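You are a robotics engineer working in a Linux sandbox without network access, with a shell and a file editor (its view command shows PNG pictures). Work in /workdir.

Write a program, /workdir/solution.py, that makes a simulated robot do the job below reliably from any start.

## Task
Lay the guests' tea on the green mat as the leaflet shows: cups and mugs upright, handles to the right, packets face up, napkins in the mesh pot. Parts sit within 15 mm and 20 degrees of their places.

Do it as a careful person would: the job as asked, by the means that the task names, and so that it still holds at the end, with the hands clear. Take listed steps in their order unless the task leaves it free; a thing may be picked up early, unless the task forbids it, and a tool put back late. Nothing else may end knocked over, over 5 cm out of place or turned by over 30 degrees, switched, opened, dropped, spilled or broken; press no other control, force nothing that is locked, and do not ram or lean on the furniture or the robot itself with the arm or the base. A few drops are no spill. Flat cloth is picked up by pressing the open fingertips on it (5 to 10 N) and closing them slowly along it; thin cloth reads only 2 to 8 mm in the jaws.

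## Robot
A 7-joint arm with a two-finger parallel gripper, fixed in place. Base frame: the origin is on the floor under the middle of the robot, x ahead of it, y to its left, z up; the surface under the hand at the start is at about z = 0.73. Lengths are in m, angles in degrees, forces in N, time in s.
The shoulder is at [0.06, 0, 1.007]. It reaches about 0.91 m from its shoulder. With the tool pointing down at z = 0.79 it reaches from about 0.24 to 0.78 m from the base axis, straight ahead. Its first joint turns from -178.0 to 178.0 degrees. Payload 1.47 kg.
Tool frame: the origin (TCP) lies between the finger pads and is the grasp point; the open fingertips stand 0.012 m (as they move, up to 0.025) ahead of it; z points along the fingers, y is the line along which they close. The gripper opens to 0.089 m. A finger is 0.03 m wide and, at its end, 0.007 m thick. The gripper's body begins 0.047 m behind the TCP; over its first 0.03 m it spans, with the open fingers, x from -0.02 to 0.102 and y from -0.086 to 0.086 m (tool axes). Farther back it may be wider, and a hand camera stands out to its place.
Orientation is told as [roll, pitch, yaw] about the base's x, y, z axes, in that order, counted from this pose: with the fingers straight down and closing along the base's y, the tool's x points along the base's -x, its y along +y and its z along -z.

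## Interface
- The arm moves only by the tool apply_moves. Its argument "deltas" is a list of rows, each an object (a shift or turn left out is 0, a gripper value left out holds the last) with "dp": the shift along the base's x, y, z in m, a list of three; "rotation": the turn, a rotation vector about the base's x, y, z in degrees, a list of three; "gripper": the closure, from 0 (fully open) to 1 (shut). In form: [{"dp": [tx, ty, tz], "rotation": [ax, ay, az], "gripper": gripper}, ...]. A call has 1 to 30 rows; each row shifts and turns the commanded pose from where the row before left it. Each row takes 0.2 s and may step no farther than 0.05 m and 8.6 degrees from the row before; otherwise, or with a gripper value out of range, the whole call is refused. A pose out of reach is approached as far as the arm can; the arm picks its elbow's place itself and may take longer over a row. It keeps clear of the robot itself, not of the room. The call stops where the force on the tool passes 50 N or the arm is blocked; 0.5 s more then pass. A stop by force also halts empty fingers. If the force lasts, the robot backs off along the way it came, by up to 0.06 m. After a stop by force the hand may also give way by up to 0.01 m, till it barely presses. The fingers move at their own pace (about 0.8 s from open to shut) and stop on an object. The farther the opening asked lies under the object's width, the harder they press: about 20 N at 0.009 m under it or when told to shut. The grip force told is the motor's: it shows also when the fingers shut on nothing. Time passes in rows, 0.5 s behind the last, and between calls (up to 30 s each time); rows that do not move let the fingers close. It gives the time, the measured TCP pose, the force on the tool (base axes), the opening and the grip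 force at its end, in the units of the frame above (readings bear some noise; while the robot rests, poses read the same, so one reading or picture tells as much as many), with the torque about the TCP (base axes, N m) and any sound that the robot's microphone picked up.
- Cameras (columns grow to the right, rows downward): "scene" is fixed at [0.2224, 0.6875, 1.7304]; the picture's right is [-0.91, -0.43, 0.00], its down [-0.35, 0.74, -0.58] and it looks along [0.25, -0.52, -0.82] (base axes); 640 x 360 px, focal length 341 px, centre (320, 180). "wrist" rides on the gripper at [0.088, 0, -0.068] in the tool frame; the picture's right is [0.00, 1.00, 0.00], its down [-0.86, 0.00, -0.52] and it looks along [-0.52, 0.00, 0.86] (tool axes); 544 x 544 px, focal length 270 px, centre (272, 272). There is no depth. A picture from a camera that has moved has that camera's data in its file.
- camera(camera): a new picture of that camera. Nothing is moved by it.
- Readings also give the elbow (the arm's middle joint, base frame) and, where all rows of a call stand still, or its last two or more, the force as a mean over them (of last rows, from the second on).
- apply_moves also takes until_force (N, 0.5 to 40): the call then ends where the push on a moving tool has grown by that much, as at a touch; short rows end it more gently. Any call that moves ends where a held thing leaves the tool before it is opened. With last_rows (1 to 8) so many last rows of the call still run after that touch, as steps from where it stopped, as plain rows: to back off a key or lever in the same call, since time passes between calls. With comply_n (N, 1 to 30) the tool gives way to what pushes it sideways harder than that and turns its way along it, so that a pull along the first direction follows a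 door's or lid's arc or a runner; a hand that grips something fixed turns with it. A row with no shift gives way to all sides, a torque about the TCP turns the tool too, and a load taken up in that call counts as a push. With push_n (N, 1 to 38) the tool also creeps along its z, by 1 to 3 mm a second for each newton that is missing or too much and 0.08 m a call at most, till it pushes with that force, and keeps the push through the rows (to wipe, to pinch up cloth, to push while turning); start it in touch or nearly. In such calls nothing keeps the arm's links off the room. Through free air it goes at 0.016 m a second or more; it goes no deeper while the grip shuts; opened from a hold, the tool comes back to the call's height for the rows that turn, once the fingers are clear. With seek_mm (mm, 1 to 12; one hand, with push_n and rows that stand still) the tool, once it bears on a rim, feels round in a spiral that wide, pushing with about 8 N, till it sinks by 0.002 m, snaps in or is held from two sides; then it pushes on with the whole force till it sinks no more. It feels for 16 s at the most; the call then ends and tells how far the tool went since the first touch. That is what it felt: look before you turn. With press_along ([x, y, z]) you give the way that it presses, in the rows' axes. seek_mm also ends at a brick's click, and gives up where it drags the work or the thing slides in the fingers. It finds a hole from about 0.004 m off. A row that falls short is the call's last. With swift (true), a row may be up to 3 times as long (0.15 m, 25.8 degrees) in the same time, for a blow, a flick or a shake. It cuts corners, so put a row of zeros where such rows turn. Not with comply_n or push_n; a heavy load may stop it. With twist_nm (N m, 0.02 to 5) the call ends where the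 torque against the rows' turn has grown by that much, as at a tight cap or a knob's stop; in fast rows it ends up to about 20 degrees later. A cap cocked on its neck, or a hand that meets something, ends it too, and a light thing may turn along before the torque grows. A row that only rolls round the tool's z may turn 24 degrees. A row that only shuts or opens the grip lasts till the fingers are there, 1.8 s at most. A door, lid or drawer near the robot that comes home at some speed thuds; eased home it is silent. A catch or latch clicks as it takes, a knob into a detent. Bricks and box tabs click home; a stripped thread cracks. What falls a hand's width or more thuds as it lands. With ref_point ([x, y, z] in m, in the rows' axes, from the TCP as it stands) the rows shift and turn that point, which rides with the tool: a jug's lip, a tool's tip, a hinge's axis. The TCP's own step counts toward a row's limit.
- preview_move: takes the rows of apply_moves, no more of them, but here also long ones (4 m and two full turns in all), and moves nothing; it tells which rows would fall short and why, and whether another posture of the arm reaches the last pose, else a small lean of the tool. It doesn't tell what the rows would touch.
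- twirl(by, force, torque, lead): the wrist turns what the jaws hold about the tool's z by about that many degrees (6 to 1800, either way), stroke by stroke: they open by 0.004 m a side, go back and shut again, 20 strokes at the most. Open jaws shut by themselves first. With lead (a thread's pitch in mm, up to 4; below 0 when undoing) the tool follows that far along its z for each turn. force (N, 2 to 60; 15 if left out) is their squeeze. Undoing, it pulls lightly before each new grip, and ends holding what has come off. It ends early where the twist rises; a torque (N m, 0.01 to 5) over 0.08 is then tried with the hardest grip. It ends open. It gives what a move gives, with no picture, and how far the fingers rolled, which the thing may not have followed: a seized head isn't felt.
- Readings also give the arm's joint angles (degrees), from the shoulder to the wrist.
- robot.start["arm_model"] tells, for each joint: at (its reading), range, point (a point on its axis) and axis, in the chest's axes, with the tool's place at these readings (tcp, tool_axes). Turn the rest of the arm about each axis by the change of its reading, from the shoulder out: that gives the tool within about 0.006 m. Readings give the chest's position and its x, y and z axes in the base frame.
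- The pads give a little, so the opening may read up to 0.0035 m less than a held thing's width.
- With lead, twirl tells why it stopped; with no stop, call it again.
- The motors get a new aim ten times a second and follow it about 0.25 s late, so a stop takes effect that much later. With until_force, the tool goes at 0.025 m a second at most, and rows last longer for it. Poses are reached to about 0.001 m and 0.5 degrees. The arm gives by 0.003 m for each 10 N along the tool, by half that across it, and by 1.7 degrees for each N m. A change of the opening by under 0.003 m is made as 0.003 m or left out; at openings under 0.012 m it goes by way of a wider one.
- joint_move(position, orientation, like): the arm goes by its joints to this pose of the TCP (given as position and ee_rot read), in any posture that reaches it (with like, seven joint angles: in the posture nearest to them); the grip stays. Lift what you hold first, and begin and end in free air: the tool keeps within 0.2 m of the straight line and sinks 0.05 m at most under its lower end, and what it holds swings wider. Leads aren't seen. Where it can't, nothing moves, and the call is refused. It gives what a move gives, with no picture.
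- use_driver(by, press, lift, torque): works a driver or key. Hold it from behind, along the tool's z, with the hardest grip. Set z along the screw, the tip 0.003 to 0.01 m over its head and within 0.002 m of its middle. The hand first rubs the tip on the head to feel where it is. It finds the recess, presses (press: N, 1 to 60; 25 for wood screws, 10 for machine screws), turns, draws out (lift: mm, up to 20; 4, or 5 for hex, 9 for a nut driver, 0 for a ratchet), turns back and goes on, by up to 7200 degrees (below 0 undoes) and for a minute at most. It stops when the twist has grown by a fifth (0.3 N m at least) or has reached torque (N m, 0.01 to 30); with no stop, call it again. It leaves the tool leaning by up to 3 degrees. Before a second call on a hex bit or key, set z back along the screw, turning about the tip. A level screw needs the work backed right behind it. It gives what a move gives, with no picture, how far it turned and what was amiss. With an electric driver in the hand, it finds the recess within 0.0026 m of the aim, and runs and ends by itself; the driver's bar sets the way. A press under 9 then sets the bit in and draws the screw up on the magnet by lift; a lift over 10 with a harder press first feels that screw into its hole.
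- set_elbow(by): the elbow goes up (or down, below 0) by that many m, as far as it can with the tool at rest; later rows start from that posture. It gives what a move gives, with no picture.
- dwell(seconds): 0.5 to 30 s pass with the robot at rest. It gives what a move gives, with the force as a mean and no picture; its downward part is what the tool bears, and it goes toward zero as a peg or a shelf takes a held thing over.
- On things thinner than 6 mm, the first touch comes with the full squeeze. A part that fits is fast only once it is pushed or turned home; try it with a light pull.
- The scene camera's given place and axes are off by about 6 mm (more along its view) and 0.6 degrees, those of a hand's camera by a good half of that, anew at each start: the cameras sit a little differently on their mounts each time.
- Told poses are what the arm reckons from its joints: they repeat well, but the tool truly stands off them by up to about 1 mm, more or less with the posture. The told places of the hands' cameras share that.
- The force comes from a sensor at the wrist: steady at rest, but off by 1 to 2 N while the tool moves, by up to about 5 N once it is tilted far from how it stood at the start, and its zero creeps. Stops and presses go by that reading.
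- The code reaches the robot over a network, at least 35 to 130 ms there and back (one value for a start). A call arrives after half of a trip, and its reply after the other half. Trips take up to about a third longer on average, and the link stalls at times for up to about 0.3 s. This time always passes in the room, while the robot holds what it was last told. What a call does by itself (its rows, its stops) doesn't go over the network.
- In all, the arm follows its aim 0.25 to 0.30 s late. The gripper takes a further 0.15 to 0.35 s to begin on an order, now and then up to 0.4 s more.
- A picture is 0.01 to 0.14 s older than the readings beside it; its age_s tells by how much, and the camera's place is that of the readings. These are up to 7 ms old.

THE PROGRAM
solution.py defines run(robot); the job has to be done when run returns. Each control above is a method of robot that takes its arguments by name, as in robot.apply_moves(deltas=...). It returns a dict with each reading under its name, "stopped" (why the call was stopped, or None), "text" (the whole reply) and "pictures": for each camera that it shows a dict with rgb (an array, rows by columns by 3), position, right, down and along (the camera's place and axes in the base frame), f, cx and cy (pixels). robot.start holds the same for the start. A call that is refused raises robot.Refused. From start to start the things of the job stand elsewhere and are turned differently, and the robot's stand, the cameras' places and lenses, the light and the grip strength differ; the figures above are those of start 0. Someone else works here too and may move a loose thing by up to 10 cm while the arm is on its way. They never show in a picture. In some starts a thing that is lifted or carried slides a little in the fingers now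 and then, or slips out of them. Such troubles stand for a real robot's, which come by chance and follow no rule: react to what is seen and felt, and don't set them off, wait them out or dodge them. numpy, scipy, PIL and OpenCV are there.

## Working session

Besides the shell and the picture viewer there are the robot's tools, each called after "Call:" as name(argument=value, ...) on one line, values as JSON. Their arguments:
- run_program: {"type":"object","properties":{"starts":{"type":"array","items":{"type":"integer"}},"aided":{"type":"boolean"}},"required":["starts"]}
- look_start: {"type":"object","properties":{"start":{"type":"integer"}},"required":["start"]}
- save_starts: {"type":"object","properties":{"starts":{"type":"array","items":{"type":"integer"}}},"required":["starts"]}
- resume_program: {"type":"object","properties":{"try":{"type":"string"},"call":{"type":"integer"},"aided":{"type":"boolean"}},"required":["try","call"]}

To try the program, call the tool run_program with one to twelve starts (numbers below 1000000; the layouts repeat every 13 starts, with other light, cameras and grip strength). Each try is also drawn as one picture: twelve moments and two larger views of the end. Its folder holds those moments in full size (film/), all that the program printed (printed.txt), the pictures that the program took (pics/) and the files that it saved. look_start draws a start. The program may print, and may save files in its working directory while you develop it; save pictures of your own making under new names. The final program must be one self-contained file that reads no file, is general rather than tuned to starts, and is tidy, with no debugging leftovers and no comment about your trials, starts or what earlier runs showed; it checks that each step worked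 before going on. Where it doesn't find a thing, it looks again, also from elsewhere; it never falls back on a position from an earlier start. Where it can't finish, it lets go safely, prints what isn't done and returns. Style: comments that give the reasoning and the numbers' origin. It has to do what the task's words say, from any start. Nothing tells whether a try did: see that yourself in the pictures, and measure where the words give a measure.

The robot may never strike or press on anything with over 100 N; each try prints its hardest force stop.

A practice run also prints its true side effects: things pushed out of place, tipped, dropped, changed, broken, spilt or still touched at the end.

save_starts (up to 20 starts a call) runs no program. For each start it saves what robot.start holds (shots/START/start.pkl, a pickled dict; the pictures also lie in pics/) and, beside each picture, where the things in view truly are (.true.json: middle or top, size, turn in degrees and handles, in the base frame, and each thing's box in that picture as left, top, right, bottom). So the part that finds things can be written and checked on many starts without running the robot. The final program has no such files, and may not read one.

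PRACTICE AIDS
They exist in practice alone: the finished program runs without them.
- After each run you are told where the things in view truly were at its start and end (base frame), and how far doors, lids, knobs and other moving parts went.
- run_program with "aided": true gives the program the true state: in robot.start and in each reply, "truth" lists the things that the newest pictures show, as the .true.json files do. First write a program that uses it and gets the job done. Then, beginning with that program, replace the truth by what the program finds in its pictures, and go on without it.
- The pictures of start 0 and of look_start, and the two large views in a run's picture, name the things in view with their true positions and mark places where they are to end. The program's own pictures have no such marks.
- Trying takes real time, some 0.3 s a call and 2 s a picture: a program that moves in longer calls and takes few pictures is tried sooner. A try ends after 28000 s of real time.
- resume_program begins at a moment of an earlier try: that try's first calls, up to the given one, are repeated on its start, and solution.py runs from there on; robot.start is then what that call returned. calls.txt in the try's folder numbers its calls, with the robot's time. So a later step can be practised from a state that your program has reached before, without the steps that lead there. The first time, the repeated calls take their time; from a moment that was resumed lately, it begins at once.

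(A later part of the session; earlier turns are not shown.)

```bash
cd /workdir; cat src/7_planning.py
```

```text
# ---------------------------------------------------------------------------- planning

HOVER = 0.08                        # from here the hand camera sees a thing between the fingertips
SIGHT = 16                          # at this tilt the clear middle of its picture looks straight down


def viewing(point, yaw, slope, distance):
    """The hand pose that shows a point from a distance, along a line that leans by slope."""
    eye = point - distance * hand_at((0, 0, 0), yaw, slope)[:3, 2]
    return hand_at(eye, yaw, slope + SIGHT) @ shift(*-CAMERA_PLACE)


class Planner:
    """Chooses views, grips and routes that the arm can reach without touching anything."""

    def __init__(self, arm, room):
        self.arm, self.room, self.kinematics = arm, room, arm.kinematics

    def strain(self, hands, width, but=None, grips=None):
        """A cost for each hand pose, infinite where it is out of reach or something is in the way.

        With grips, the way in is checked too.
        """
        joints, hit = self.kinematics.solve(hands)
        if grips:
            hovering, near = self.kinematics.refine(grips.backed(hands, HOVER), joints, 8)
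            hit &= near & (hovering[:, 3] > 27) & (hovering[:, 5] > 16)
        costs = np.full(len(hands), np.inf)
        if not hit.any():
            return costs
        hands, joints = hands[hit], joints[hit]
        fingers = carried(hands, np.vstack([finger_balls(width), knuckle_balls(width)]))
        bulk = np.hstack([carried(hands, BODY_BALLS), self.kinematics.wrist_balls(joints)])
        floor, clutter = self.room.headroom(bulk)
        tight, wide = np.full(len(hands), np.inf), floor
        for distance in (0, 0.025, 0.05, HOVER) if grips else (0,):
            back = np.zeros((len(hands), 1, 4))
            if grips:
                back[:, 0, :3] = (grips.backed(hands, distance) - hands)[:, :3, 3]
            tight = np.minimum(tight, self.room.gap(fingers + back, but))
            wide = np.minimum(wide, self.room.gap(bulk + back, but))
        # The map of clutter is rough, so it only counts against a pose and does not rule it out.
        cost = (1.5 * ramp(tight, 0.008, 0) + 1.5 * ramp(wide, 0.03, 0.004) + 2 * ramp(clutter, 0.006, -0.006)
                + 2 * ramp(self.room.headroom(fingers)[1], 0.001, -0.008)
                + 0.5 * ramp(np.abs(joints[:, 6]), 90, 170) + 0.5 * ramp(np.abs(joints[:, 4]), 45, 115)
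                + ramp(joints[:, 3], 45, 27) + ramp(joints[:, 3], 160, 175) + ramp(joints[:, 5], 28, 20))
        costs[hit] = np.where((tight > 0) & (wide > 0.004), cost, np.inf)
        return costs

    def views(self, point, distance, but=None, avoid=()):
        """Hand poses that show the point from about that far, best first; avoid lists used camera places."""
        options = np.array(list(itertools.product(range(-180, 180, 20), (0, -12, 12, 25, 40), (0, 0.06, 0.13))))
        hands = np.array([viewing(point, yaw_of(self.arm.aim) + spin, slope, distance + extra)
                          for spin, slope, extra in options])
        costs = np.abs(options) @ (1 / 200, 1 / 25, 1 / 0.08) + self.strain(hands, OPEN)
        eyes = apply(hands, [CAMERA_PLACE])[:, 0]
        for used in avoid:
            costs += 3 * ramp(norm(eyes - used), 0.12, 0.04)
        # The sight line is checked from the point's side, for a ring round it.
        for spot in point + circle(0.04, 0, 6):
            costs += 0.6 * self.room.hidden(spot, eyes, self.room.solids(but))
        return [hands[index] for index in cheapest(costs, 8)]

    def picks(self, part, grips):
        """The cost of each grip on the part as it lies; those like one that failed cost more."""
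        costs = grips.costs + self.strain(part.pose @ grips.hands, grips.opening, part, grips)
        for turns in grips.turns:
            swept = apply(part.pose @ turns, part.shape.balls[:, :3])
            room = np.minimum(self.room.lookup(self.room.uncluttered, swept).min(axis=1),
                              self.room.gap(carried(part.pose @ turns, part.shape.balls), part))
            costs += 3 * ramp(room, 0.003, -0.006)
        for failed in part.tried:
            costs += [1.5 * ramp(unlikeness(hand, failed), 0.03, 0) for hand in grips.hands]
        return costs

    def transfer(self, part, grips, targets, extra=0.0):
        """The best grip (a tool pose in the part's frame) and target (that frame at the end), or None."""
        picks = self.picks(part, grips)
        best = cheapest(picks, max(8, 600 // len(targets)))
        if not best:
            return None
        places = (targets[:, None] @ grips.hands[best]).reshape(-1, 4, 4)
        costs = self.strain(places, grips.release, part, grips).reshape(len(targets), -1)
        spin = np.abs(wrap(yaw_of(places).reshape(costs.shape) - yaw_of(part.pose @ grips.hands[best])))
        costs += picks[best] + np.reshape(extra, (-1, 1)) + spin / 400
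        for _ in range(8):
            index = costs.argmin()
            if np.isinf(costs.flat[index]):
                break
            hand, target = grips.hands[best[index % len(best)]], targets[index // len(best)]
            pick = part.pose @ hand
            start = pick, self.kinematics.solve(pick[None])[0][0]
            if self.route(target @ hand, (part, grips, hand), start) is not None:
                return hand, target
            costs[:, index % len(best)] += 0.5
            costs[index // len(best)] += 0.5
            costs.flat[index] = np.inf
        return None

    def pull(self, part):
        """A hand pose (in its frame) that presses on the part and the way to draw it nearer, or None."""
        room, presses = self.room, part.shape.presses
        hands = part.pose @ presses.hands
        costs = self.picks(part, presses)
        spot = part.pose[:3, 3]
        # It may not be drawn over anything, nor over the mat's edge.
        space = self.space(room.solids(part))
        inward = bearing(self.kinematics.shoulder - spot)
        plans = []
        for off, length in itertools.product(range(-75, 76, 15), (0.04, 0.07, 0.1, 0.14)):
            way = length * turn(Z, inward + off)[:3, 0]
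            steps = np.linspace(0, 1, 6)[1:, None] * way
            margins = room.lookup(space, apply(part.pose, part.shape.balls[:, :3]) + steps[:, None]).min(axis=1)
            sides = room.off_mat(spot + steps) < 0
            if margins[-1] > 0.01 and margins.min() > 0.002 and sides.all() == sides.any():
                gain = norm((spot - self.kinematics.shoulder)[:2]) - norm((spot + way - self.kinematics.shoulder)[:2])
                plans.append((ramp(margins[-1], 0.05, 0.01) - gain / 0.04, steps))
        best = cheapest(costs, 40)
        options = []
        for cost, steps in plans if best else []:
            along = np.array([shift(*step) @ hands[index] for index in best for step in steps])
            totals = cost + costs[best] + self.strain(along, 0, part, presses).reshape(len(best), -1).max(axis=1)
            options += [(totals[index], presses.hands[best[index]], steps[-1]) for index in cheapest(totals, 1)]
        return min(options, key=lambda option: option[0])[1:] if options else None

    def space(self, solids):
        """For each cell of the table, how far it is to the solids, to clutter or to the edge."""
        return np.min([self.room.free] + [solid.distance(self.room.cells + 0.012 * Z) for solid in solids], axis=0)

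    def free_poses(self, part, outline, yaws, for_long, shun=()):
        """Level poses for a part with room round its outline and far from shun, and their costs.

        For a long stay it keeps off the places that are filled before its turn comes.
        """
        room = self.room
        solids = room.solids(part)
        if for_long:
            solids += [solid.moved(other.place) for other in room.parts[:room.parts.index(part) + 1]
                       for solid in other.shapes[0].solids]
        space = self.space(solids)
        points = room.cells[::8, ::8][space[::8, ::8] > 0.025]
        points[:, 2] = room.surface(points)
        yaws = bearing(room.mat[:, 0]) + np.array(yaws)
        poses = upright_poses(np.repeat(points, len(yaws), axis=0), np.tile(yaws, len(points)))
        outlines = apply(poses, outline)
        margins, off_mat = room.lookup(space, outlines).min(axis=1), room.off_mat(outlines)
        level = (off_mat.min(axis=1) > 0) | (off_mat.max(axis=1) < 0.005)
        # The arm is at its most nimble 0.36 to 0.58 m from its axis.
        out = norm((poses[:, :3, 3] - self.kinematics.shoulder)[:, :2])
        costs = (norm(poses[:, :3, 3] - part.pose[:3, 3]) / 0.6 + 2 * ramp(margins, 0.045, 0.01)
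                 + 0.5 * ramp(out, 0.36, 0.24) + 6 * ramp(out, 0.58, 0.9)
                 + sum(4 * ramp(norm((poses - pose)[:, :2, 3]), 0.35, 0.05) for pose in shun))
        best = cheapest(np.where(level & (margins > 0.01) & (out < 0.7), costs, np.inf), 600)
        return poses[best], costs[best]

    def prospects(self, part, poses):
        """For each of the poses, the cost of taking the part from there with a grip that suits its place."""
        if not part.last_move() or not len(poses):
            return 0.0
        grips, targets = part.last_move()
        places = (targets[:2, None] @ grips.hands).reshape(-1, 4, 4)
        fits = grips.costs + self.strain(places, grips.release, part, grips).reshape(-1, len(grips.hands)).min(axis=0)
        costs = [fits[index] - fits.min() + self.strain(poses @ grips.hands[index], grips.opening, part, grips)
                 for index in cheapest(fits, 5)]
        return np.min(costs + [np.full(len(poses), 4.0)], axis=0)

    def stations(self, part):
        """Free poses where the part can be tipped, with their costs."""
        grips, quarter, tipped = part.shape.tipping
        poses, costs = self.free_poses(part, circle(0.06 if tipped in SPOON else 0.048, 0, 12), range(0, 360, 30), False)
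        # If a cup got away, it could roll 6 cm before its handle stopped it.
        costs += 2 * ramp(self.room.lookup(self.room.inland, poses[:, :3, 3]), 0.12, 0.07)
        leaning = grips.hands[0], quarter @ grips.hands[0]
        for hand in (*leaning, *blend(*leaning)[3::4]):
            costs = costs + self.strain(poses @ hand, grips.opening, part, grips) / 2
            best = cheapest(costs, len(costs))
            poses, costs = poses[best], costs[best]
        return poses[:30], costs[:30]

    def route(self, goal, held=None, start=None):
        """Poses that lead to the goal, or with a load to right above it. None if there is no way.

        held is (part, grips, hand pose in its frame); start is (pose, joints), or else the arm's own.
        """
        ahead = start is not None
        start = start or (self.arm.aim, self.kinematics.unwound(self.arm.joints))
        end = goal, self.kinematics.solve(goal[None])[0][0]
        plans = [([start, end], False, 2.0)]
        if held:
            # A load should stay level, and be tipped only over the free spot where it is to land.
            plans.insert(0, ([start, end], True, 1.3))
            level = turn(Z, yaw_of(goal) - yaw_of(start[0])) @ start[0]
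            level[:3, 3] = goal[:3, 3]
            joints, hit = self.kinematics.solve(level[None])
            if hit[0] and angle_between(level, goal) > 45:
                plans.insert(0, ([start, (level, joints[0]), end], True, 1.0))
        best, least = None, np.inf
        for stops, level, weight in plans:
            legs = [self.arc(*stops[k:k + 2], level) for k in range(len(stops) - 1)]
            line, guess = (np.concatenate([[first], *column]) for first, column in zip(start, zip(*legs)))
            cost, path = Course(self, held, line, guess, ahead).best()
            if weight * cost < least:
                best, least = path, weight * cost
                if ahead:
                    break
        return best

    def arc(self, start, end, level):
        """The poses and joints on the way that turns the joints evenly.

        With level, the lean and the distance from the shoulder change evenly instead.
        """
        change = end[1] - start[1]
        # The hand turns the way round that keeps the last joint within its range.
        spin = change[0] - change[6]
        spin += wrap(yaw_of(end[0]) - yaw_of(start[0]) - spin)
        poses = blend(start[0], end[0], spin, int(np.abs(change).sum() / 12) + 1)
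        parts = np.arange(1, len(poses) + 1)[:, None] / len(poses)
        joints = start[1] + parts * change
        if level:
            centre = self.kinematics.shoulder[:2]
            radii = np.linspace(norm(start[0][:2, 3] - centre), norm(end[0][:2, 3] - centre), len(poses) + 1)
            poses[:, :2, 3] = centre + radii[1:, None] * unit(poses[:, :2, 3] - centre)
        else:
            heights = poses[:-1, 2, 3].copy()
            poses[:-1] = self.kinematics.forward(joints)[0][:-1]
            poses[:-1, 2, 3] = heights
        return poses, joints


class Course:
    """The best way along a line of hand poses, which may be left sideways and upward.

    A load is kept low and over the table, so that it comes to no harm if it slips.
    """

    SPARE = 0.02
    SIDEWAYS = np.linspace(-0.21, 0.21, 29)
    RISES = 0, 0.008, 0.018, 0.03, 0.045, 0.06, 0.08, 0.105, 0.135, 0.17, 0.21, 0.26, 0.32

    def __init__(self, planner, held, line, joints, ahead):
        self.room, self.kinematics, self.line, self.joints = planner.room, planner.kinematics, line, joints
        # A plan made ahead keeps a reserve, so that it still passes when the time comes.
        self.reserve = int(ahead)
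        self.part, width = (held[0], held[1].width) if held else (None, planner.arm.width)
        self.fingers = np.vstack([finger_balls(width), knuckle_balls(width)])
        if held:
            self.load = carried(inverse(held[2])[None], self.part.shape.balls)[0]
            # It must not drag even if it slides down till the pads just hold its top.
            hold = apply(line[0], self.load[:, :3])[:, 2].max() - apply(line[0], self.fingers[:, :3])[:, 2].min()
            self.sag = np.clip(hold + 0.006 - self.SPARE, held[1].droop, 0.025)

    def groups(self, poses):
        """The balls of the fingers, of the gripper's body and, last, of the load."""
        groups = [carried(poses, self.fingers), carried(poses, BODY_BALLS)]
        return groups + [carried(shift(z=-self.sag) @ poses, self.load)] if self.part else groups

    def risks(self, poses):
        """The cost of a metre's way at each pose, with the load's height counted apart."""
        groups = self.groups(poses)
        spare = np.min([(self.room.gap(balls, self.part, self.SPARE), *self.room.headroom(balls)) for balls in groups],
                       axis=(0, 1))
        risks = np.where(spare > 0.003 + 0.003 * self.reserve, 25 * ramp(spare, self.SPARE - 0.001, 0.003) ** 2, np.inf)
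        if not self.part:
            return risks, 1.0
        drop = groups[-1][..., 2].min(axis=1) + self.sag - self.room.table
        inland = self.room.lookup(self.room.inland, groups[-1][..., :3].mean(axis=1))
        return risks, 1 + (drop / 0.04) ** 2 + 15 * ramp(inland, 0.10, 0.03)

    def followed(self, poses, guess, margin):
        """The joints for the poses, which of them the arm can take with a margin (degrees), and the wrist's room."""
        joints, hit = self.kinematics.refine(poses, guess, 8)
        # The elbow and the wrist stay bent, as far as they are at the start.
        least = np.minimum(np.add((25, 13), margin + 2 * self.reserve), self.joints[0, [3, 5]] - 2)
        hit &= (joints[:, [3, 5]] > least).all(axis=1)
        return joints, hit, self.room.gap(self.kinematics.wrist_balls(joints), self.part, 0.03)

    def lattice(self):
        """For each pose of the line and each step sideways: the pose at its best height, the joints and the cost."""
        chord = (self.line[-1] - self.line[0])[:3, 3] * (1, 1, 0)
        side = unit(np.cross(chord, Z) if norm(chord) > 0.03 else (self.line[0, :3, 3] - self.kinematics.shoulder) * (1, 1, 0))
        lows = self.line.copy()
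        floor = self.room.mat[2, 3] + self.SPARE
        lift = floor - np.hstack([balls[..., 2] - balls[..., 3] for balls in self.groups(lows)]).min(axis=1)
        lows[:, 2, 3] += lift if self.part else np.maximum(lift, 0)
        lows = (np.array([shift(*step * side) for step in self.SIDEWAYS]) @ lows[:, None]).reshape(-1, 4, 4)
        poses, joints = lows.copy(), np.repeat(self.joints, len(self.SIDEWAYS), axis=0)
        costs, open_ones = np.full(len(lows), np.inf), np.arange(len(lows))
        for rise in self.RISES:
            raised = shift(z=rise) @ lows[open_ones]
            risks, plain = self.risks(raised)
            plain = plain + rise / 0.1 + np.zeros(len(raised))
            totals, tracks = risks + plain, joints[open_ones]
            better = totals < costs[open_ones]
            if better.any():
                tracks[better], hit, room = self.followed(raised[better], tracks[better], 1)
                # The wrist needs more room than the hand, since the arm picks its elbow's place itself.
                totals[better] += np.where(hit & (room > 0.002), 25 * ramp(room, 0.03, 0.004) ** 2
                                           + 4 * ramp(tracks[better, 5], 26, 14), np.inf)
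                better = totals < costs[open_ones]
                chosen = open_ones[better]
                poses[chosen], joints[chosen], costs[chosen] = raised[better], tracks[better], totals[better]
            open_ones = open_ones[costs[open_ones] > plain + 0.5]
            if not len(open_ones):
                break
        return poses, joints, costs

    def best(self):
        """The cost and the poses of the best way that passes a closer check, or (inf, None)."""
        poses, joints, costs = self.lattice()
        index = np.arange(len(poses)).reshape(len(self.line), -1)
        links = (index[:-1], index[1:]), (index[:, :-1], index[:, 1:]), (index[:-1, :-1], index[1:, 1:]), (index[:-1, 1:], index[1:, :-1])
        here, there = (np.concatenate([link[end].ravel() for link in links]) for end in (0, 1))
        # A step that only turns the hand takes as long as one of 15 mm.
        lengths = np.maximum(norm((poses[here] - poses[there])[:, :3, 3]), 0.015)
        lengths[np.abs(joints[here] - joints[there]).max(axis=1) > 24 - 4 * self.reserve] = np.inf
        first, last = index[[0, -1], len(self.SIDEWAYS) // 2]
        for _ in range(4):
            graph = sparse.csr_matrix((lengths * (costs[here] + costs[there]), (here, there)), (len(poses),) * 2)
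            totals, onward = sparse.csgraph.dijkstra(graph, False, last, return_predecessors=True)
            if np.isinf(totals[first]):
                break
            nodes = [first]
            while nodes[-1] != last:
                nodes.append(onward[nodes[-1]])
            path, faults = self.walk(poses[nodes], joints[nodes])
            if not faults.any():
                return totals[first], path
            costs[np.array(nodes)[faults]] += 50
        return np.inf, None

    def walk(self, poses, joints):
        """The rows from the line's start through the poses to its end, and the poses near which they do not pass."""
        # It rises before it comes to what is in the way, and sinks only behind it.
        poses[:, 2, 3] = ndimage.maximum_filter1d(poses[:, 2, 3], 3) if self.part else np.maximum(
            poses[:, 2, 3], ndimage.maximum_filter1d(poses[:, 2, 3] - 0.015, 3))
        stops, guesses = [self.line[0], *poses, self.line[-1]], [self.joints[0], *joints, self.joints[-1]]
        legs = [blend(*stops[k:k + 2], step=0.03) for k in range(len(stops) - 1)]
        guess = np.vstack([np.linspace(*guesses[k:k + 2], len(leg) + 1)[1:] for k, leg in enumerate(legs)])
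        path, leg_of = np.vstack(legs), np.repeat(np.arange(len(legs)), [len(leg) for leg in legs])
        _, passes, room = self.followed(path, guess, 0)
        passes &= room > min(0.012, room[0] - 0.004, room[-1] - 0.004)
        # Straight up from the start and down to the end there is no less room than at these.
        across = (leg_of > 0) & (leg_of < len(legs) - 1)
        passes[across] &= np.isfinite(self.risks(path[across])[0])
        faults = np.isin(np.arange(len(poses)), np.r_[leg_of[~passes], leg_of[~passes] - 1])
        return path[leg_of < len(legs) - 1] if self.part else path, faults
```

```bash
cd /workdir; cat src/5_things.py; cat src/6_room.py
```

```text
# ---------------------------------------------------------------------------- the things

FAR_TILTS = -45, -30, -15, 15, 30, 45, 55


class Grips:
    """Ways to take a thing: (tool pose in its frame, cost).

    width is what the jaws read on it. They come in wider by play, and let go wider by slack.
    The hand comes from above, or along the fingers if slanted. With feel, the fingertips first
    touch the surface. A lifted thing hangs lower by droop. A third item in an option is how the
    thing turns as the jaws close.
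    """

    def __init__(self, options, width, play, slack=0.006, slanted=False, feel=False, droop=0.0):
        self.hands, self.costs, *self.turns = (np.array(column) for column in zip(*options))
        self.width, self.opening, self.release = width, min(width + play, OPEN), width + slack
        self.slanted, self.feel, self.droop = slanted, feel, droop

    def backed(self, hands, distance):
        """The hand poses drawn back by a distance."""
        return hands @ shift(z=-distance) if self.slanted else shift(z=distance) @ hands

    def holds(self, width):
        return abs(width - self.width) < min(0.007, 0.65 * self.width)


class Shape:
    """A thing as it rests one way up, in a frame on the surface under its middle.

    It looks the same after a turn by period. Where it has to be tipped, tipping holds the
    grips for that, the quarter turn as a change of frame, and the shape that it then has.
    A find counts if its score is over trust; right ones reach about 0.9.
    """

    def __init__(self, name, solids, round_marks, marks, grips, far_grips=None, presses=None, period=360, trust=0.62):
        self.name, self.solids, self.round_marks, self.marks = name, solids, round_marks, marks
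        self.grips, self.far_grips, self.presses = grips, far_grips, presses
        self.period, self.trust, self.tipping = period, trust, None
        self.balls = np.vstack([skin(solid) for solid in solids])
        self.height = self.balls[:, 2].max()


def skin(solid):
    """Balls of no size round a solid's foot, waist and top."""
    rim = circle(solid.half[0], 0, 14) if len(solid.half) == 2 else np.vstack(
        [rectangle(*solid.half[:2]), polygon(rectangle(*solid.half[:2]), 0.02)[0]])
    points = apply(solid.pose, np.vstack([rim + level * solid.half[-1] * Z for level in (-1, 0, 1)]))
    return np.column_stack([points, np.zeros(len(points))])


def block(half_x, half_y, height, x=0.0, z=0.0):
    return Solid(shift(x, 0, z + height / 2), half_x, half_y, height / 2)


def drum(radius, height):
    return Solid(shift(z=height / 2), radius, height / 2)


def spots(xs, ys, z):
    return np.array(list(itertools.product(xs, ys, [z])))


def fingertips_at(x, z, yaw, tilt, width):
    """The hand whose fingertips (30 mm wide) are over x, with their lower corner at z."""
    middle = x, 0, z + 0.015 * abs(np.sin(np.radians(tilt)))
    return hand_at(middle, yaw, tilt) @ shift(z=-finger_reach(width))


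def across(xs, tilts, z, width, corner=0.0):
    """Grips across a long thing; those near its middle and upright are the safest.

    Leaning fingertips bite a thin thing with their lower corner, which is that far from their middle.
    """
    return [(shift(x) @ turn(Z, yaw) @ fingertips_at(corner * np.sign(tilt), z, 0, tilt, width),
             abs(x) / 0.06 + abs(tilt) / 30) for x in xs for yaw in (0, 180) for tilt in tilts]


def askew(xs, skews, tilts, z, width, corner=0.0):
    """Grips for a long thing that is hard to get at: leaning far, or askew, so that it turns in the jaws."""
    turns = [(x, skew, shift(x) @ turn(Z, skew) @ shift(-x)) for x in xs for skew in skews]
    return [(turned @ hand, cost + abs(skew) / 30, turned) for x, skew, turned in turns
            for hand, cost in across((x,), tilts, z, width, corner)]


def over_end(leans):
    """The yaws and tilts of a hand that leans toward +x, over the end of a thing that is to come up."""
    return [(yaw, side * lean) for lean in leans for yaw, side in ((0, -1), (180, 1))]


def pressing(x, z):
    """Poses in which the shut fingers' lowest point is at (x, 0, z), to draw a flat thing along."""
    options = []
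    for yaw, tilt, spin in itertools.product(range(0, 360, 8), (20, 32, 40, 48), (0, -35, 35, -70, 70)):
        hand = hand_at((0, 0, 0), yaw, tilt) @ turn(Z, spin)
        balls = carried(hand[None], finger_balls(0))[0]
        bottoms = balls[:, :3] - balls[:, 3:] * Z
        lowest = bottoms[bottoms[:, 2] < bottoms[:, 2].min() + 0.0005].mean(axis=0)
        options.append((shift(x, 0, z) @ shift(*-lowest) @ hand, tilt / 60 + abs(spin) / 150))
    return Grips(options, 0, 0)


def packet(name, paper, picture):
    """118 x 58 x 22 mm, with x toward the top of its print, where a dark bowl is shown."""
    angles = np.linspace(np.pi / 2, 3 * np.pi / 2, 7)
    bowl = np.column_stack([0.0258 + 0.019 * np.cos(angles), 0.016 * np.sin(angles) - 0.0033, np.full(7, 0.02)])
    return Shape(name + " packet", [block(0.059, 0.029, 0.013), block(0.048, 0.021, 0.022)],
                 [patch(circle(0.017, 0.02, 12), paper)],
                 [patch(spots((0.013, 0.020), (-0.009, -0.003, 0.003), 0.02), picture),
                  edge(polygon(bowl, 0.006), -0.5 * LIGHT),
                  patch(spots((-0.052, -0.035, 0.0, 0.047, 0.054), (-0.02, -0.004, 0.012), 0.016), paper),
                  edge(polygon(rectangle(0.0585, 0.0285, 0.012), 0.012), 0.3 * LIGHT, 0.0025)],
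                 Grips(across((0, -0.015, 0.015), (0, -15, 15, -30, 30), 0.003, 0.058), 0.0575, 0.011, 0.005),
                 Grips(askew((0, -0.02, 0.02), (0, -15, 15, -28, 28), FAR_TILTS, 0.003, 0.058), 0.0575, 0.031),
                 pressing(0, 0.022))


def bowl_outline(inset, count):
    return circle(1, 0, count) * (0.0155 - inset, 0.0112 - inset, 0) + (0.039, 0, 0.005)


def rim_light(shot, pose):
    """How much lighter the edge of a spoon's bowl is than 3 mm farther in.

    From close by that is over 0 for its hollow and under -0.1 for its back.
    """
    _, pose = polish(SPOON[0], [shot], pose)
    rings = np.array([bowl_outline(inset, 24) for inset in np.arange(-2, 14) * 0.0005])
    light, _, yellow = np.moveaxis(shot.sample(apply(pose, rings)), -1, 0)
    # Going inward in steps of 0.5 mm, the edge is where the brass begins.
    profiles = np.take_along_axis(light, (yellow[:10] > 0.55).argmax(axis=0) + np.arange(7)[:, None], axis=0)
    return np.median(np.nan_to_num(profiles[:3].max(axis=0) - profiles[-1]))


def spoon():
    """108 mm long, with x toward the bowl; the handle is 6 to 9 mm wide. Face up, and face down."""
    handle = spots(np.linspace(-0.05, 0.018, 9), (0,), 0.004)
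    ends = np.array([(-0.054, 0, 0.004), (0.0545, 0, 0.005)])
    middle = np.tile(0.004 * Z, (8, 1))
    grips = across((0.004, -0.008, -0.02, -0.032, -0.042), (0, -15, 15, -30, 30), 0.0, 0.008, 0.009)
    # A corner of the fingertips is too small to turn it far.
    far_grips = (askew((0.01, -0.012, -0.034), (-15, 15, -30, 30, -45, 45), (0, -15, 15), 0.0, 0.008, 0.009)
                 + askew((0.01, -0.012, -0.034), (0, -15, 15), (-30, 30, -45, 45), 0.0, 0.008, 0.009))
    face_up, face_down = (
        Shape("spoon", [block(0.039, 0.0045, 0.006, x=-0.015), block(0.016, 0.011, 0.007, x=0.039)],
              [patch(middle[:1], BRASS), contrast([middle], [circle(0.011, 0.004, 8)], 0.25 * YELLOW)],
              [patch(handle, BRASS), patch(spots((0.032, 0.039, 0.046), (-0.006, 0, 0.006), 0.004), BRASS),
               ridge((handle, np.tile(X, (9, 1))), 0.35 * YELLOW, 0.006),
               edge(polygon(bowl_outline(0, 12), 0.006), 0.3 * YELLOW),
               edge((ends, np.array([-Y, Y])), 0.25 * YELLOW, 0.003)],
              Grips(grips, 0.0075, 0.014, 0.007, feel=True),
              Grips(far_grips, 0.0075, 0.04, feel=True),
              pressing(0.039, 0.002)) for _ in range(2))
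    # Stood on its bowl 20 degrees past upright, it comes down on its other side when it is let go.
    raising = [(fingertips_at(-0.033, 0, 0, tilt, 0.008), abs(tilt - 52) / 30) for tilt in (52, 45, 58)]
    face_down.tipping = (Grips(raising, 0.0075, 0.014, 0.004, feel=True),
                         shift(0.054) @ turn(Z, 180) @ turn(Y, 110) @ shift(-0.054, 0, -0.003), face_up)
    return face_up, face_down


def saucer():
    """Too wide for the jaws, so it is pinched at its rim with the hand leaning 45 degrees outward."""
    pinches = [(turn(Z, yaw) @ hand_at((0.0455, 0, 0.0125), 90 * side, 0, 45 * side)
                @ shift(z=-finger_reach(0.005)), 0) for yaw in range(0, 360, 15) for side in (-1, 1)]
    return Shape("saucer", [drum(0.053, 0.019)],
                 [patch(circle(0.041, 0.014, 12), WHITE), ridge(ring(0.049, 0.017), -0.12 * YELLOW, 0.004),
                  edge(ring(0.047, 0.016), 0.35 * LIGHT)], [],
                 Grips(pinches, 0.005, 0.011, 0.011, slanted=True, droop=0.012), period=15)


def pot():
    """Black mesh with a silver rim, gripped just under that rim, where it is stiff."""
    grips = [(hand_at((0, 0, 0.073), yaw, tilt), abs(tilt) / 30)
             for yaw in range(0, 360, 15) for tilt in (0, -15, 15, 30, 45)]
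    upright = Shape("pot", [drum(0.036, 0.088)],
                    [patch(circle(0.0348, 0.087, 12), WHITE), ridge(ring(0.0348, 0.087), 0.5 * LIGHT, 0.004),
                     patch(np.vstack([circle(0.02, 0.04, 6), circle(0.02, 0.01, 6)]), BLACK)], [],
                    Grips(grips, 0.0705, 0.0185, 0.014), period=15)

    # Fallen on its side it has its rim toward +x. The TCP stays 8 mm short of its axis.
    def gripping(x, options):
        hands = [hand_at((x, 0, 0.036), yaw, tilt) @ shift(z=-0.008) for yaw, tilt in options]
        return Grips([(hand, abs(tilt) / 60) for hand, (_, tilt) in zip(hands, options)], 0.0705, 0.0185, 0.014)

    laid = shift(z=0.036) @ turn(Y, 90) @ shift(z=-0.044)
    flanks, rim = spots(np.linspace(-0.04, 0.035, 8), (-0.0355, 0.0355), 0.036), arch(0.0355, 0.043, 0.036)
    fallen = Shape("pot", [drum(0.036, 0.088).moved(laid)], [patch(circle(0.024, 0.062, 12), MESH)],
                   [ridge(rim, 0.3 * LIGHT, 0.004), patch(rim[0], SHADED_WHITE),
                    patch(np.vstack([arch(0.035, x, 0.036)[0] for x in (-0.04, -0.02, 0.02)]), MESH),
                    edge((flanks, -np.sign(flanks[:, 1:2]) * X), -0.25 * LIGHT, 0.003),
                    border(arch(0.035, -0.044, 0.036), 0.003)],
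                   gripping(0.02, list(itertools.product((0, 180), (0, -20, 20)))), trust=0.82)
    fallen.tipping = gripping(0.027, over_end((35, 45, 55, 25))), inverse(laid), upright
    return [upright, fallen]


def napkins():
    """A bundle of 116 x 52 x 18 mm with a 21 mm green band: standing, and lying along x."""
    standing = Shape("napkins", [block(0.009, 0.026, 0.116)], [patch(circle(0.004, 0.116, 4), WHITE)],
                     [patch(spots((-0.004, 0.004), (-0.02, -0.01, 0, 0.01, 0.02), 0.116), WHITE),
                      edge(polygon(rectangle(0.009, 0.026, 0.116), 0.008), 0.3 * LIGHT)],
                     Grips(across((0,), (0, -20, 20), 0.092, 0.052), 0.051, 0.024), period=180)
    band = spots((-0.0103, 0.0103), np.linspace(-0.02, 0.02, 5), 0.018)
    lying = Shape("napkins", [block(0.058, 0.026, 0.018)],
                  [patch(circle(0.005, 0.018, 4), GREEN), patch(circle(0.022, 0.018, 12), WHITE)],
                  [edge((band, np.sign(band[:, :1]) * Y), -0.5 * LIGHT),
                   patch(spots((-0.05, -0.025, 0.025, 0.05), (-0.019, 0, 0.019), 0.018), WHITE),
                   edge(polygon(rectangle(0.058, 0.026, 0.018), 0.012), 0.4 * LIGHT)],
                  Grips(across((0, -0.02, 0.02), (0, -15, 15, -30, 30), 0.002, 0.052), 0.051, 0.02),
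                  Grips(askew((0, -0.025, 0.025), (0, -18, 18, -35, 35), FAR_TILTS, 0.002, 0.052), 0.051, 0.038),
                  pressing(0, 0.018), period=180)
    # The hand leans over the end that comes up, so near it that the fingers stay above the pot's rim.
    leaning = [(fingertips_at(0.040, 0.0015, yaw, tilt, 0.052), abs(abs(tilt) - 45) / 30)
               for yaw, tilt in over_end((25, 35, 45, 55))]
    lying.tipping = Grips(leaning, 0.051, 0.02, 0.008), shift(z=0.058) @ turn(Y, -90) @ shift(z=-0.009), standing
    return [standing, lying]


def vessel(name, height, foot, belly, waist, handle):
    """A cup or mug: upright, upside down, and fallen on its side.

    Its wall has a radius of 29 mm and foot is that of its base. The rest are depths under the rim:
    belly where the wall begins to narrow, waist where it is gripped, and handle that part's
    centre line as (radius, depth).
    """
    radius, width, band = 0.029, 0.057, 0.14 * height
    handle = np.array([(out, 0, depth) for out, depth in handle])
    body = drum(radius, height)
    loop = Solid(shift(*(handle.min(axis=0) + handle.max(axis=0)) / 2), 0.013, 0.004, np.ptp(handle[:, 2]) / 2 + 0.004)

    def shape(frame, solids, round_marks, marks, grips):
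        # White on white is easily imagined, so these shapes have to fit more closely than the others.
        return Shape(name, [solid.moved(frame) for solid in solids], round_marks, marks, grips, trust=0.84)

    def handle_marks(points):
        # Its width of 8 mm tells it from the lines that are printed on the mat.
        points = points + 0.002 * Z
        return [ridge((points, np.tile(X, (len(points), 1))), 0.1 * LIGHT, 0.007, (-0.0018, 0.0018)),
                patch(np.vstack([points - 0.002 * Y, points + 0.002 * Y]), WHITE)]

    def round_grip(x, z, yaw, tilt):
        # With the TCP 13 mm short of the middle, the rim and the handle clear the gripper's body.
        return hand_at((x, 0, z), yaw, tilt) @ shift(z=-0.013)

    def from_above(z):
        return Grips([(round_grip(0, z, yaw + off, tilt), abs(off) / 50 + abs(tilt) / 30)
                      for yaw in (0, 180) for off in (0, -20, 20, -40, 40) for tilt in (0, -15, 15)],
                     width, 0.018, 0.009)

    def tipping(x, z):
        # From 30 degrees one way to 60 the other, neither the camera nor the wrist meets the table.
        return Grips([(round_grip(x, z, 0, -30), 0)], width, 0.018, 0.007)

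    half = len(handle) // 2
    base = [patch(circle(0.012, height, 6), WHITE), edge(ring(foot, height), 0.08 * LIGHT - 0.025 * YELLOW),
            even(circle(foot - 0.004, height, 16), circle(foot / 2 - 0.002, height, 16)), border(ring(radius, belly))]
    upturned = shape(np.eye(4), [body, loop], base, handle_marks(handle[half:]), from_above(waist))

    righted = shift(z=height) @ turn(X, 180)
    rim = [patch(circle(0.027, height, 12), WHITE), ridge(ring(0.027, height), 0.15 * LIGHT, 0.004),
           patch(circle(0.018, height, 8), SHADED_WHITE)]
    upright = shape(righted, [body, loop], rim, handle_marks(apply(righted, handle[:half])), from_above(height - waist))

    # Between its two quarter turns it lies with the handle up, and is not let out of the jaws.
    laid = shift(z=radius) @ turn(Y, -90) @ shift(z=-waist)
    lying = shape(laid, [body, loop], [], [], None)
    upturned.tipping = tipping(0, waist), laid, lying
    lying.tipping = tipping(0, radius), righted @ inverse(laid), upright

    # Left to itself it rolls till the handle meets the table, so it is gripped 6 mm higher. The
    # frame is under the blue band, which is easy to find.
    def arc(across, depth):
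        return arch(across, band - depth, radius)

    rolled = shift(band - waist) @ laid
    flanks = spots(band - np.linspace(0.002, belly - 0.002, 8), (-radius, radius), radius)
    side = [patch(arc(radius, band)[0], BAND_BLUE), ridge(arc(radius, band), -0.3 * YELLOW, 0.0065),
            patch(np.vstack([arc(0.024, depth)[0] for depth in (waist, height - 0.008)]), SHADED_WHITE),
            border((flanks, np.tile(X, (16, 1)))), border(arc(foot, height))]
    fallen = shape(rolled, [body, loop.moved(turn(Z, 118)), loop.moved(turn(Z, -118))],
                   [trace(circle(0.01, 0.057, 12), BAND_BLUE), trace(circle(0.012, 0.057, 6), WHITE)], side,
                   Grips([(round_grip(band - waist, radius + 0.001, yaw, 0), 0) for yaw in (0, 180)], width, 0.018))
    fallen.tipping = tipping(band - waist, radius + 0.006), righted @ inverse(rolled), upright
    return [upright, upturned, fallen]


# Each thing's shapes, the one that it is to end in first. Sizes are measured in close pictures.
PACKETS = {
    "orange": [packet("orange", ((-0.9, 0.13, 0.21), (0.2, 0.27, 0.40)), ((-1.8, -0.9, -0.16), (-0.7, -0.25, 0.05)))],
    "purple": [packet("purple", ((-0.8, -0.02, -0.16), (0.3, 0.08, -0.06)), ((-1.6, 0.1, -0.8), (-0.4, 0.45, -0.25)))],
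    "blue": [packet("blue", ((-0.8, -0.22, -0.08), (0.2, -0.08, 0.01)), ((-1.9, -0.45, -0.55), (-0.8, -0.1, -0.2)))]}
(*SPOON, FACE_DOWN), SAUCER, POT, NAPKINS = spoon(), [saucer()], pot(), napkins()
MUG = vessel("mug", 0.072, 0.0285, 0.071, 0.036,
             [(0.034, 0.010), (0.040, 0.010), (0.046, 0.012), (0.052, 0.018), (0.054, 0.026),
              (0.052, 0.038), (0.047, 0.047), (0.041, 0.052), (0.035, 0.055)])
CUP = vessel("cup", 0.055, 0.018, 0.030, 0.024,
             [(0.034, 0.008), (0.039, 0.008), (0.044, 0.010), (0.048, 0.014), (0.049, 0.019),
              (0.048, 0.026), (0.044, 0.032), (0.039, 0.036), (0.034, 0.039)])
NESTED = {CUP[0], SAUCER[0]}, {NAPKINS[0], POT[0]}


def leaflet():
    """A board of 420 x 305 mm that leans back by 30 degrees, in a frame under its front edge."""
    board = shift(z=0.006) @ turn(Y, -60)
    front = apply(board, spots((0,), np.linspace(-0.2, 0.2, 21), 0))
    sides = [(apply(board, spots(np.linspace(0.005, 0.1, 10), (0.21 * side,), 0)), np.tile(-side * X, (10, 1)))
             for side in (-1, 1)]
    solids = [Solid(board @ shift(0.15, 0, -0.003), 0.1525, 0.21, 0.004), block(0.0965, 0.21, 0.008, x=0.0965),
              Solid(shift(0.193) @ turn(Y, -99) @ shift(0.134), 0.134, 0.21, 0.004)]
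    round_edge = circle(0.008, 0.006, 8)
    paper_on_wood = Mark([round_edge, round_edge * (-1, -1, 1)],
                         lambda colours: likeness(colours[:, 0], WHITE) * likeness(colours[:, 1], WOOD))
    return Shape("leaflet", solids, [paper_on_wood],
                 [edge((front, np.tile(-Y, (21, 1))), 0.4 * LIGHT, 0.003)]
                 + [edge(side, 0.25 * LIGHT, 0.003) for side in sides], None, trust=0.5)


def printed_mat():
    """The mat's border line; its long and its short sides each tell of a shift across them."""
    points, tangents = polygon(rectangle(*MAT_BORDER), 0.015)
    sides = [ridge((points[which], tangents[which]), 0.2 * LIGHT, 0.003) for which in (tangents.T[:2] != 0)]
    return Shape("mat", [block(*MAT_HALF, 0.001, z=-MAT_THICKNESS)], [], sides, None)


LEAFLET, MAT = leaflet(), printed_mat()


# The task allows 15 mm and 20 degrees; our own measure may be off by 3 mm and 4 degrees.
GOOD, PASSABLE = (0.006, 8), (0.012, 16)


class Part:
    """One thing of the job, with its place, and the part that it is to stand on or in."""

    def __init__(self, shapes, place, base=None):
        self.shapes, self.place, self.base = shapes, place, base
        self.name, self.shape, self.pose = shapes[0].name, None, None
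        self.lost = True            # it has to be searched for
        self.tried = []             # grips that failed, in its frame
        self.parked = []            # poses from which it had to be put somewhere else

    def solids(self):
        return [solid.moved(self.pose) for solid in self.shape.solids]

    def target(self):
        """Its place; in a saucer or the pot that is the middle of these, 5 mm up."""
        if self.base is None or not self.base.within(*PASSABLE):
            return self.place
        return shift(*(self.base.pose[:3, 3] + 0.005 * Z - self.place[:3, 3])) @ self.place

    def last_move(self):
        """The grips and the targets that bring it to its place, or None if it has to be turned over first."""
        final = self.shapes[0]
        targets = np.array([self.target() @ turn(Z, yaw) for yaw in range(0, 360, final.period)])
        if self.shape is final:
            return final.grips, targets
        grips, quarter, _ = self.shape.tipping
        return (grips, targets @ quarter) if self.shapes is NAPKINS else None

    def within(self, distance, angle):
        if self.lost or self.shape is not self.shapes[0]:
            return False
        scale = 360 / self.shape.period
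        turned = abs(wrap(scale * (bearing(self.pose[:, 0]) - bearing(self.place[:, 0])))) / scale
        return turned < angle and apart(self.pose, self.target()) < distance and apart(self.pose, self.place) < PASSABLE[0]


def setting(mat):
    """The parts in the order of the leaflet's steps."""
    def at(place, yaw=0):
        return mat @ shift(*place) @ turn(Z, yaw)

    # Of two alike, the place farther from where they wait comes first, so none is carried over its twin.
    saucers = [Part(SAUCER, at(place)) for place in SAUCER_PLACES]
    pot = Part(POT, at(POT_PLACE))
    return ([Part(PACKETS[colour], at(place)) for colour, place in FIELDS.items()]
            + [Part(MUG, at(place, -90)) for place in MUG_PLACES[::-1]] + saucers
            + [Part(CUP, saucer.place @ turn(Z, -90), saucer) for saucer in saucers[::-1]]
            + [Part(SPOON, at(place)) for place in SPOON_PLACES[::-1]] + [pot, Part(NAPKINS, pot.place, pot)])

# ---------------------------------------------------------------------------- the room

class Room:
    """What is known of the table: the mat, the parts, fixed obstacles and where it is bare."""

    STEP = 0.003

    def __init__(self, mat):
        self.mat, self.parts = mat, setting(mat)
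        self.table = mat[2, 3] - MAT_THICKNESS
        # The robot's own foot and column.
        self.fixtures = [Solid(shift(0.06, 0, 0.9), 0.085, 0.2), Solid(shift(0.03, 0, 0.4), 0.15, 0.15, 0.35)]
        self.axes = mat[:3, :2]
        self.cells = grid(mat @ shift(0.1, 0.1, -MAT_THICKNESS), 0.5, 0.8, self.STEP)
        self.on_mat = self.off_mat(self.cells) < 0.008
        self.votes = np.zeros(self.on_mat.shape)
        self._measure()

    def off_mat(self, points):
        """How far points lie outside the mat's edge, below zero inside."""
        return (np.abs(apply(inverse(self.mat), points)[..., :2]) - MAT_HALF).max(axis=-1)

    def move_mat(self, mat):
        """Takes note that the mat has been shifted, with all that lies on it."""
        change = mat @ inverse(self.mat)
        for part in self.parts:
            part.place = change @ part.place
            if part.pose is not None and self.off_mat(part.pose[:3, 3]) < 0:
                part.pose = change @ part.pose
        self.mat = mat
        self.on_mat = self.off_mat(self.cells) < 0.008
        self._measure()

    def surface(self, points):
        return self.table + MAT_THICKNESS * (self.off_mat(points) < 0)

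    def solids(self, but=None):
        known = [part for part in self.parts if part.pose is not None and part is not but]
        return self.fixtures + [solid for part in known for solid in part.solids()]

    def found(self):
        return [part for part in self.parts if not part.lost]

    def after(self, part):
        """The parts whose turn comes later, as far as they have been found."""
        return [other for other in self.found() if self.parts.index(other) > self.parts.index(part)]

    def in_the_way(self, part):
        """A later part that lies on the part's place or too near it for the fingers, or None."""
        final, target = part.shapes[0], part.target()
        for other in self.after(part):
            gaps = [solid.distance(apply(target, final.balls[:, :3])).min() for solid in other.solids()]
            gaps += [solid.moved(target).distance(apply(other.pose, other.shape.balls[:, :3])).min() for solid in final.solids]
            if min(gaps) < 0.018 and not other.within(*PASSABLE) and not part.within(*PASSABLE):
                return other
        return None

    def clashes(self, part, shape, pose):
        """The other parts that are known to be where this one would be."""
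        def covers(shape, pose, other):
            # A spoon that lies raised is seen up to 15 mm off, differently from each side.
            inside = min(solid.moved(pose).distance(other[:3, 3] + 0.005 * Z) for solid in shape.solids) < 0.003
            return inside or apart(pose, other) < 0.018

        others = [other for other in self.found() if other is not part and {shape, other.shape} not in NESTED]
        return [other for other in others if covers(shape, pose, other.pose) or covers(other.shape, other.pose, pose)]

    def hidden(self, eye, points, solids):
        return np.any([solid.hides(eye, points) for solid in solids], axis=0)

    def note(self, shot):
        """Marks the table bare or not, wherever the picture shows it from steeply above."""
        colours, eye = shot.sample(self.cells), shot.pose[:3, 3]
        seen = np.isfinite(colours[..., 0]) & (unit(eye - self.cells)[..., 2] > 0.72)
        covered = np.zeros_like(seen)
        covered[seen] = self.hidden(eye, self.cells[seen], self.solids())
        covered = ndimage.binary_dilation(covered, iterations=3)
        seen[seen] = ~self.hidden(eye, self.cells[seen], self.fixtures)
        wood = likeness(ndimage.median_filter(np.nan_to_num(colours), (3, 3, 1)), WOOD) > 0.5
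        # Glare can hide wood in one picture, so a vote against it counts less.
        votes = np.where(self.on_mat | wood, 1.0, -0.6) * (seen & ~covered)
        # Under a part, the table is guessed to be as it is next to it.
        votes += 0.5 * ndimage.gaussian_filter(votes, 6) * (seen & covered)
        self.votes = np.clip(self.votes + votes, -1.5, 1.5)
        self._measure()

    def _measure(self):
        # Specks of under 15 mm are glare or shade. Brown patches of under 100 cm2 may lie beyond the table.
        bare = ndimage.binary_closing(self.on_mat | (self.votes > 0), np.ones((5, 5)))
        regions, _ = ndimage.label(ndimage.binary_opening(bare, np.ones((7, 7))))
        top = (regions > 0) & (np.bincount(regions.ravel())[regions] * self.STEP ** 2 > 0.01)
        hull = cv2.convexHull(np.argwhere(top)[:, ::-1].astype(np.int32))
        self.top = cv2.fillConvexPoly(np.zeros(top.shape, np.uint8), hull, 1) > 0
        self.inland = self.STEP * ndimage.distance_transform_edt(self.top)
        bare &= self.top
        self.free = self.STEP * ndimage.distance_transform_edt(bare)
        clutter = self.top & ~bare
        self.uncluttered = self.STEP * (ndimage.distance_transform_edt(~clutter) - ndimage.distance_transform_edt(clutter))

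    def lookup(self, field, points):
        index = (points - self.cells[0, 0]) @ self.axes / self.STEP
        return ndimage.map_coordinates(field, np.moveaxis(index, -1, 0), order=1, mode="nearest")

    def add_wall(self):
        """The wall stands on the table's far edge: the nearest line behind the mat with no table beyond."""
        points = self.cells[self.top]
        lines = [self.mat @ turn(Z, yaw) for yaw in range(-30, 31)]
        depths = [apply(inverse(line), points)[:, 0].max() for line in lines]
        best = np.argmin(depths / np.cos(np.radians(range(-30, 31))))
        self.fixtures.append(Solid(lines[best] @ shift(depths[best] + 0.1), 0.1, 1.5, 1.5))

    def gap(self, balls, but=None, most=0.05):
        """The least distance from each row of balls to the solids, as far as it is under most."""
        centres, radii = balls[..., :3], balls[..., 3]
        middles = centres.mean(axis=1)
        spans = (norm(centres - middles[:, None]) + radii).max(axis=1)
        gaps = np.full(len(balls), most)
        for solid in self.solids(but):
            near = solid.distance(middles) - spans < gaps
            if near.any():
                gaps[near] = np.minimum(gaps[near], (solid.distance(centres[near]) - radii[near]).min(axis=1))
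        return gaps

    def headroom(self, balls):
        """The same for the table top, and for what else lies on it, taken as 18 mm high like the tray."""
        centres, radii = balls[..., :3], balls[..., 3]
        over = centres[..., 2] - self.surface(centres) - radii
        beside = self.lookup(self.uncluttered, centres) - radii
        return over.min(axis=1), np.maximum(over - 0.018, beside).min(axis=1)
```

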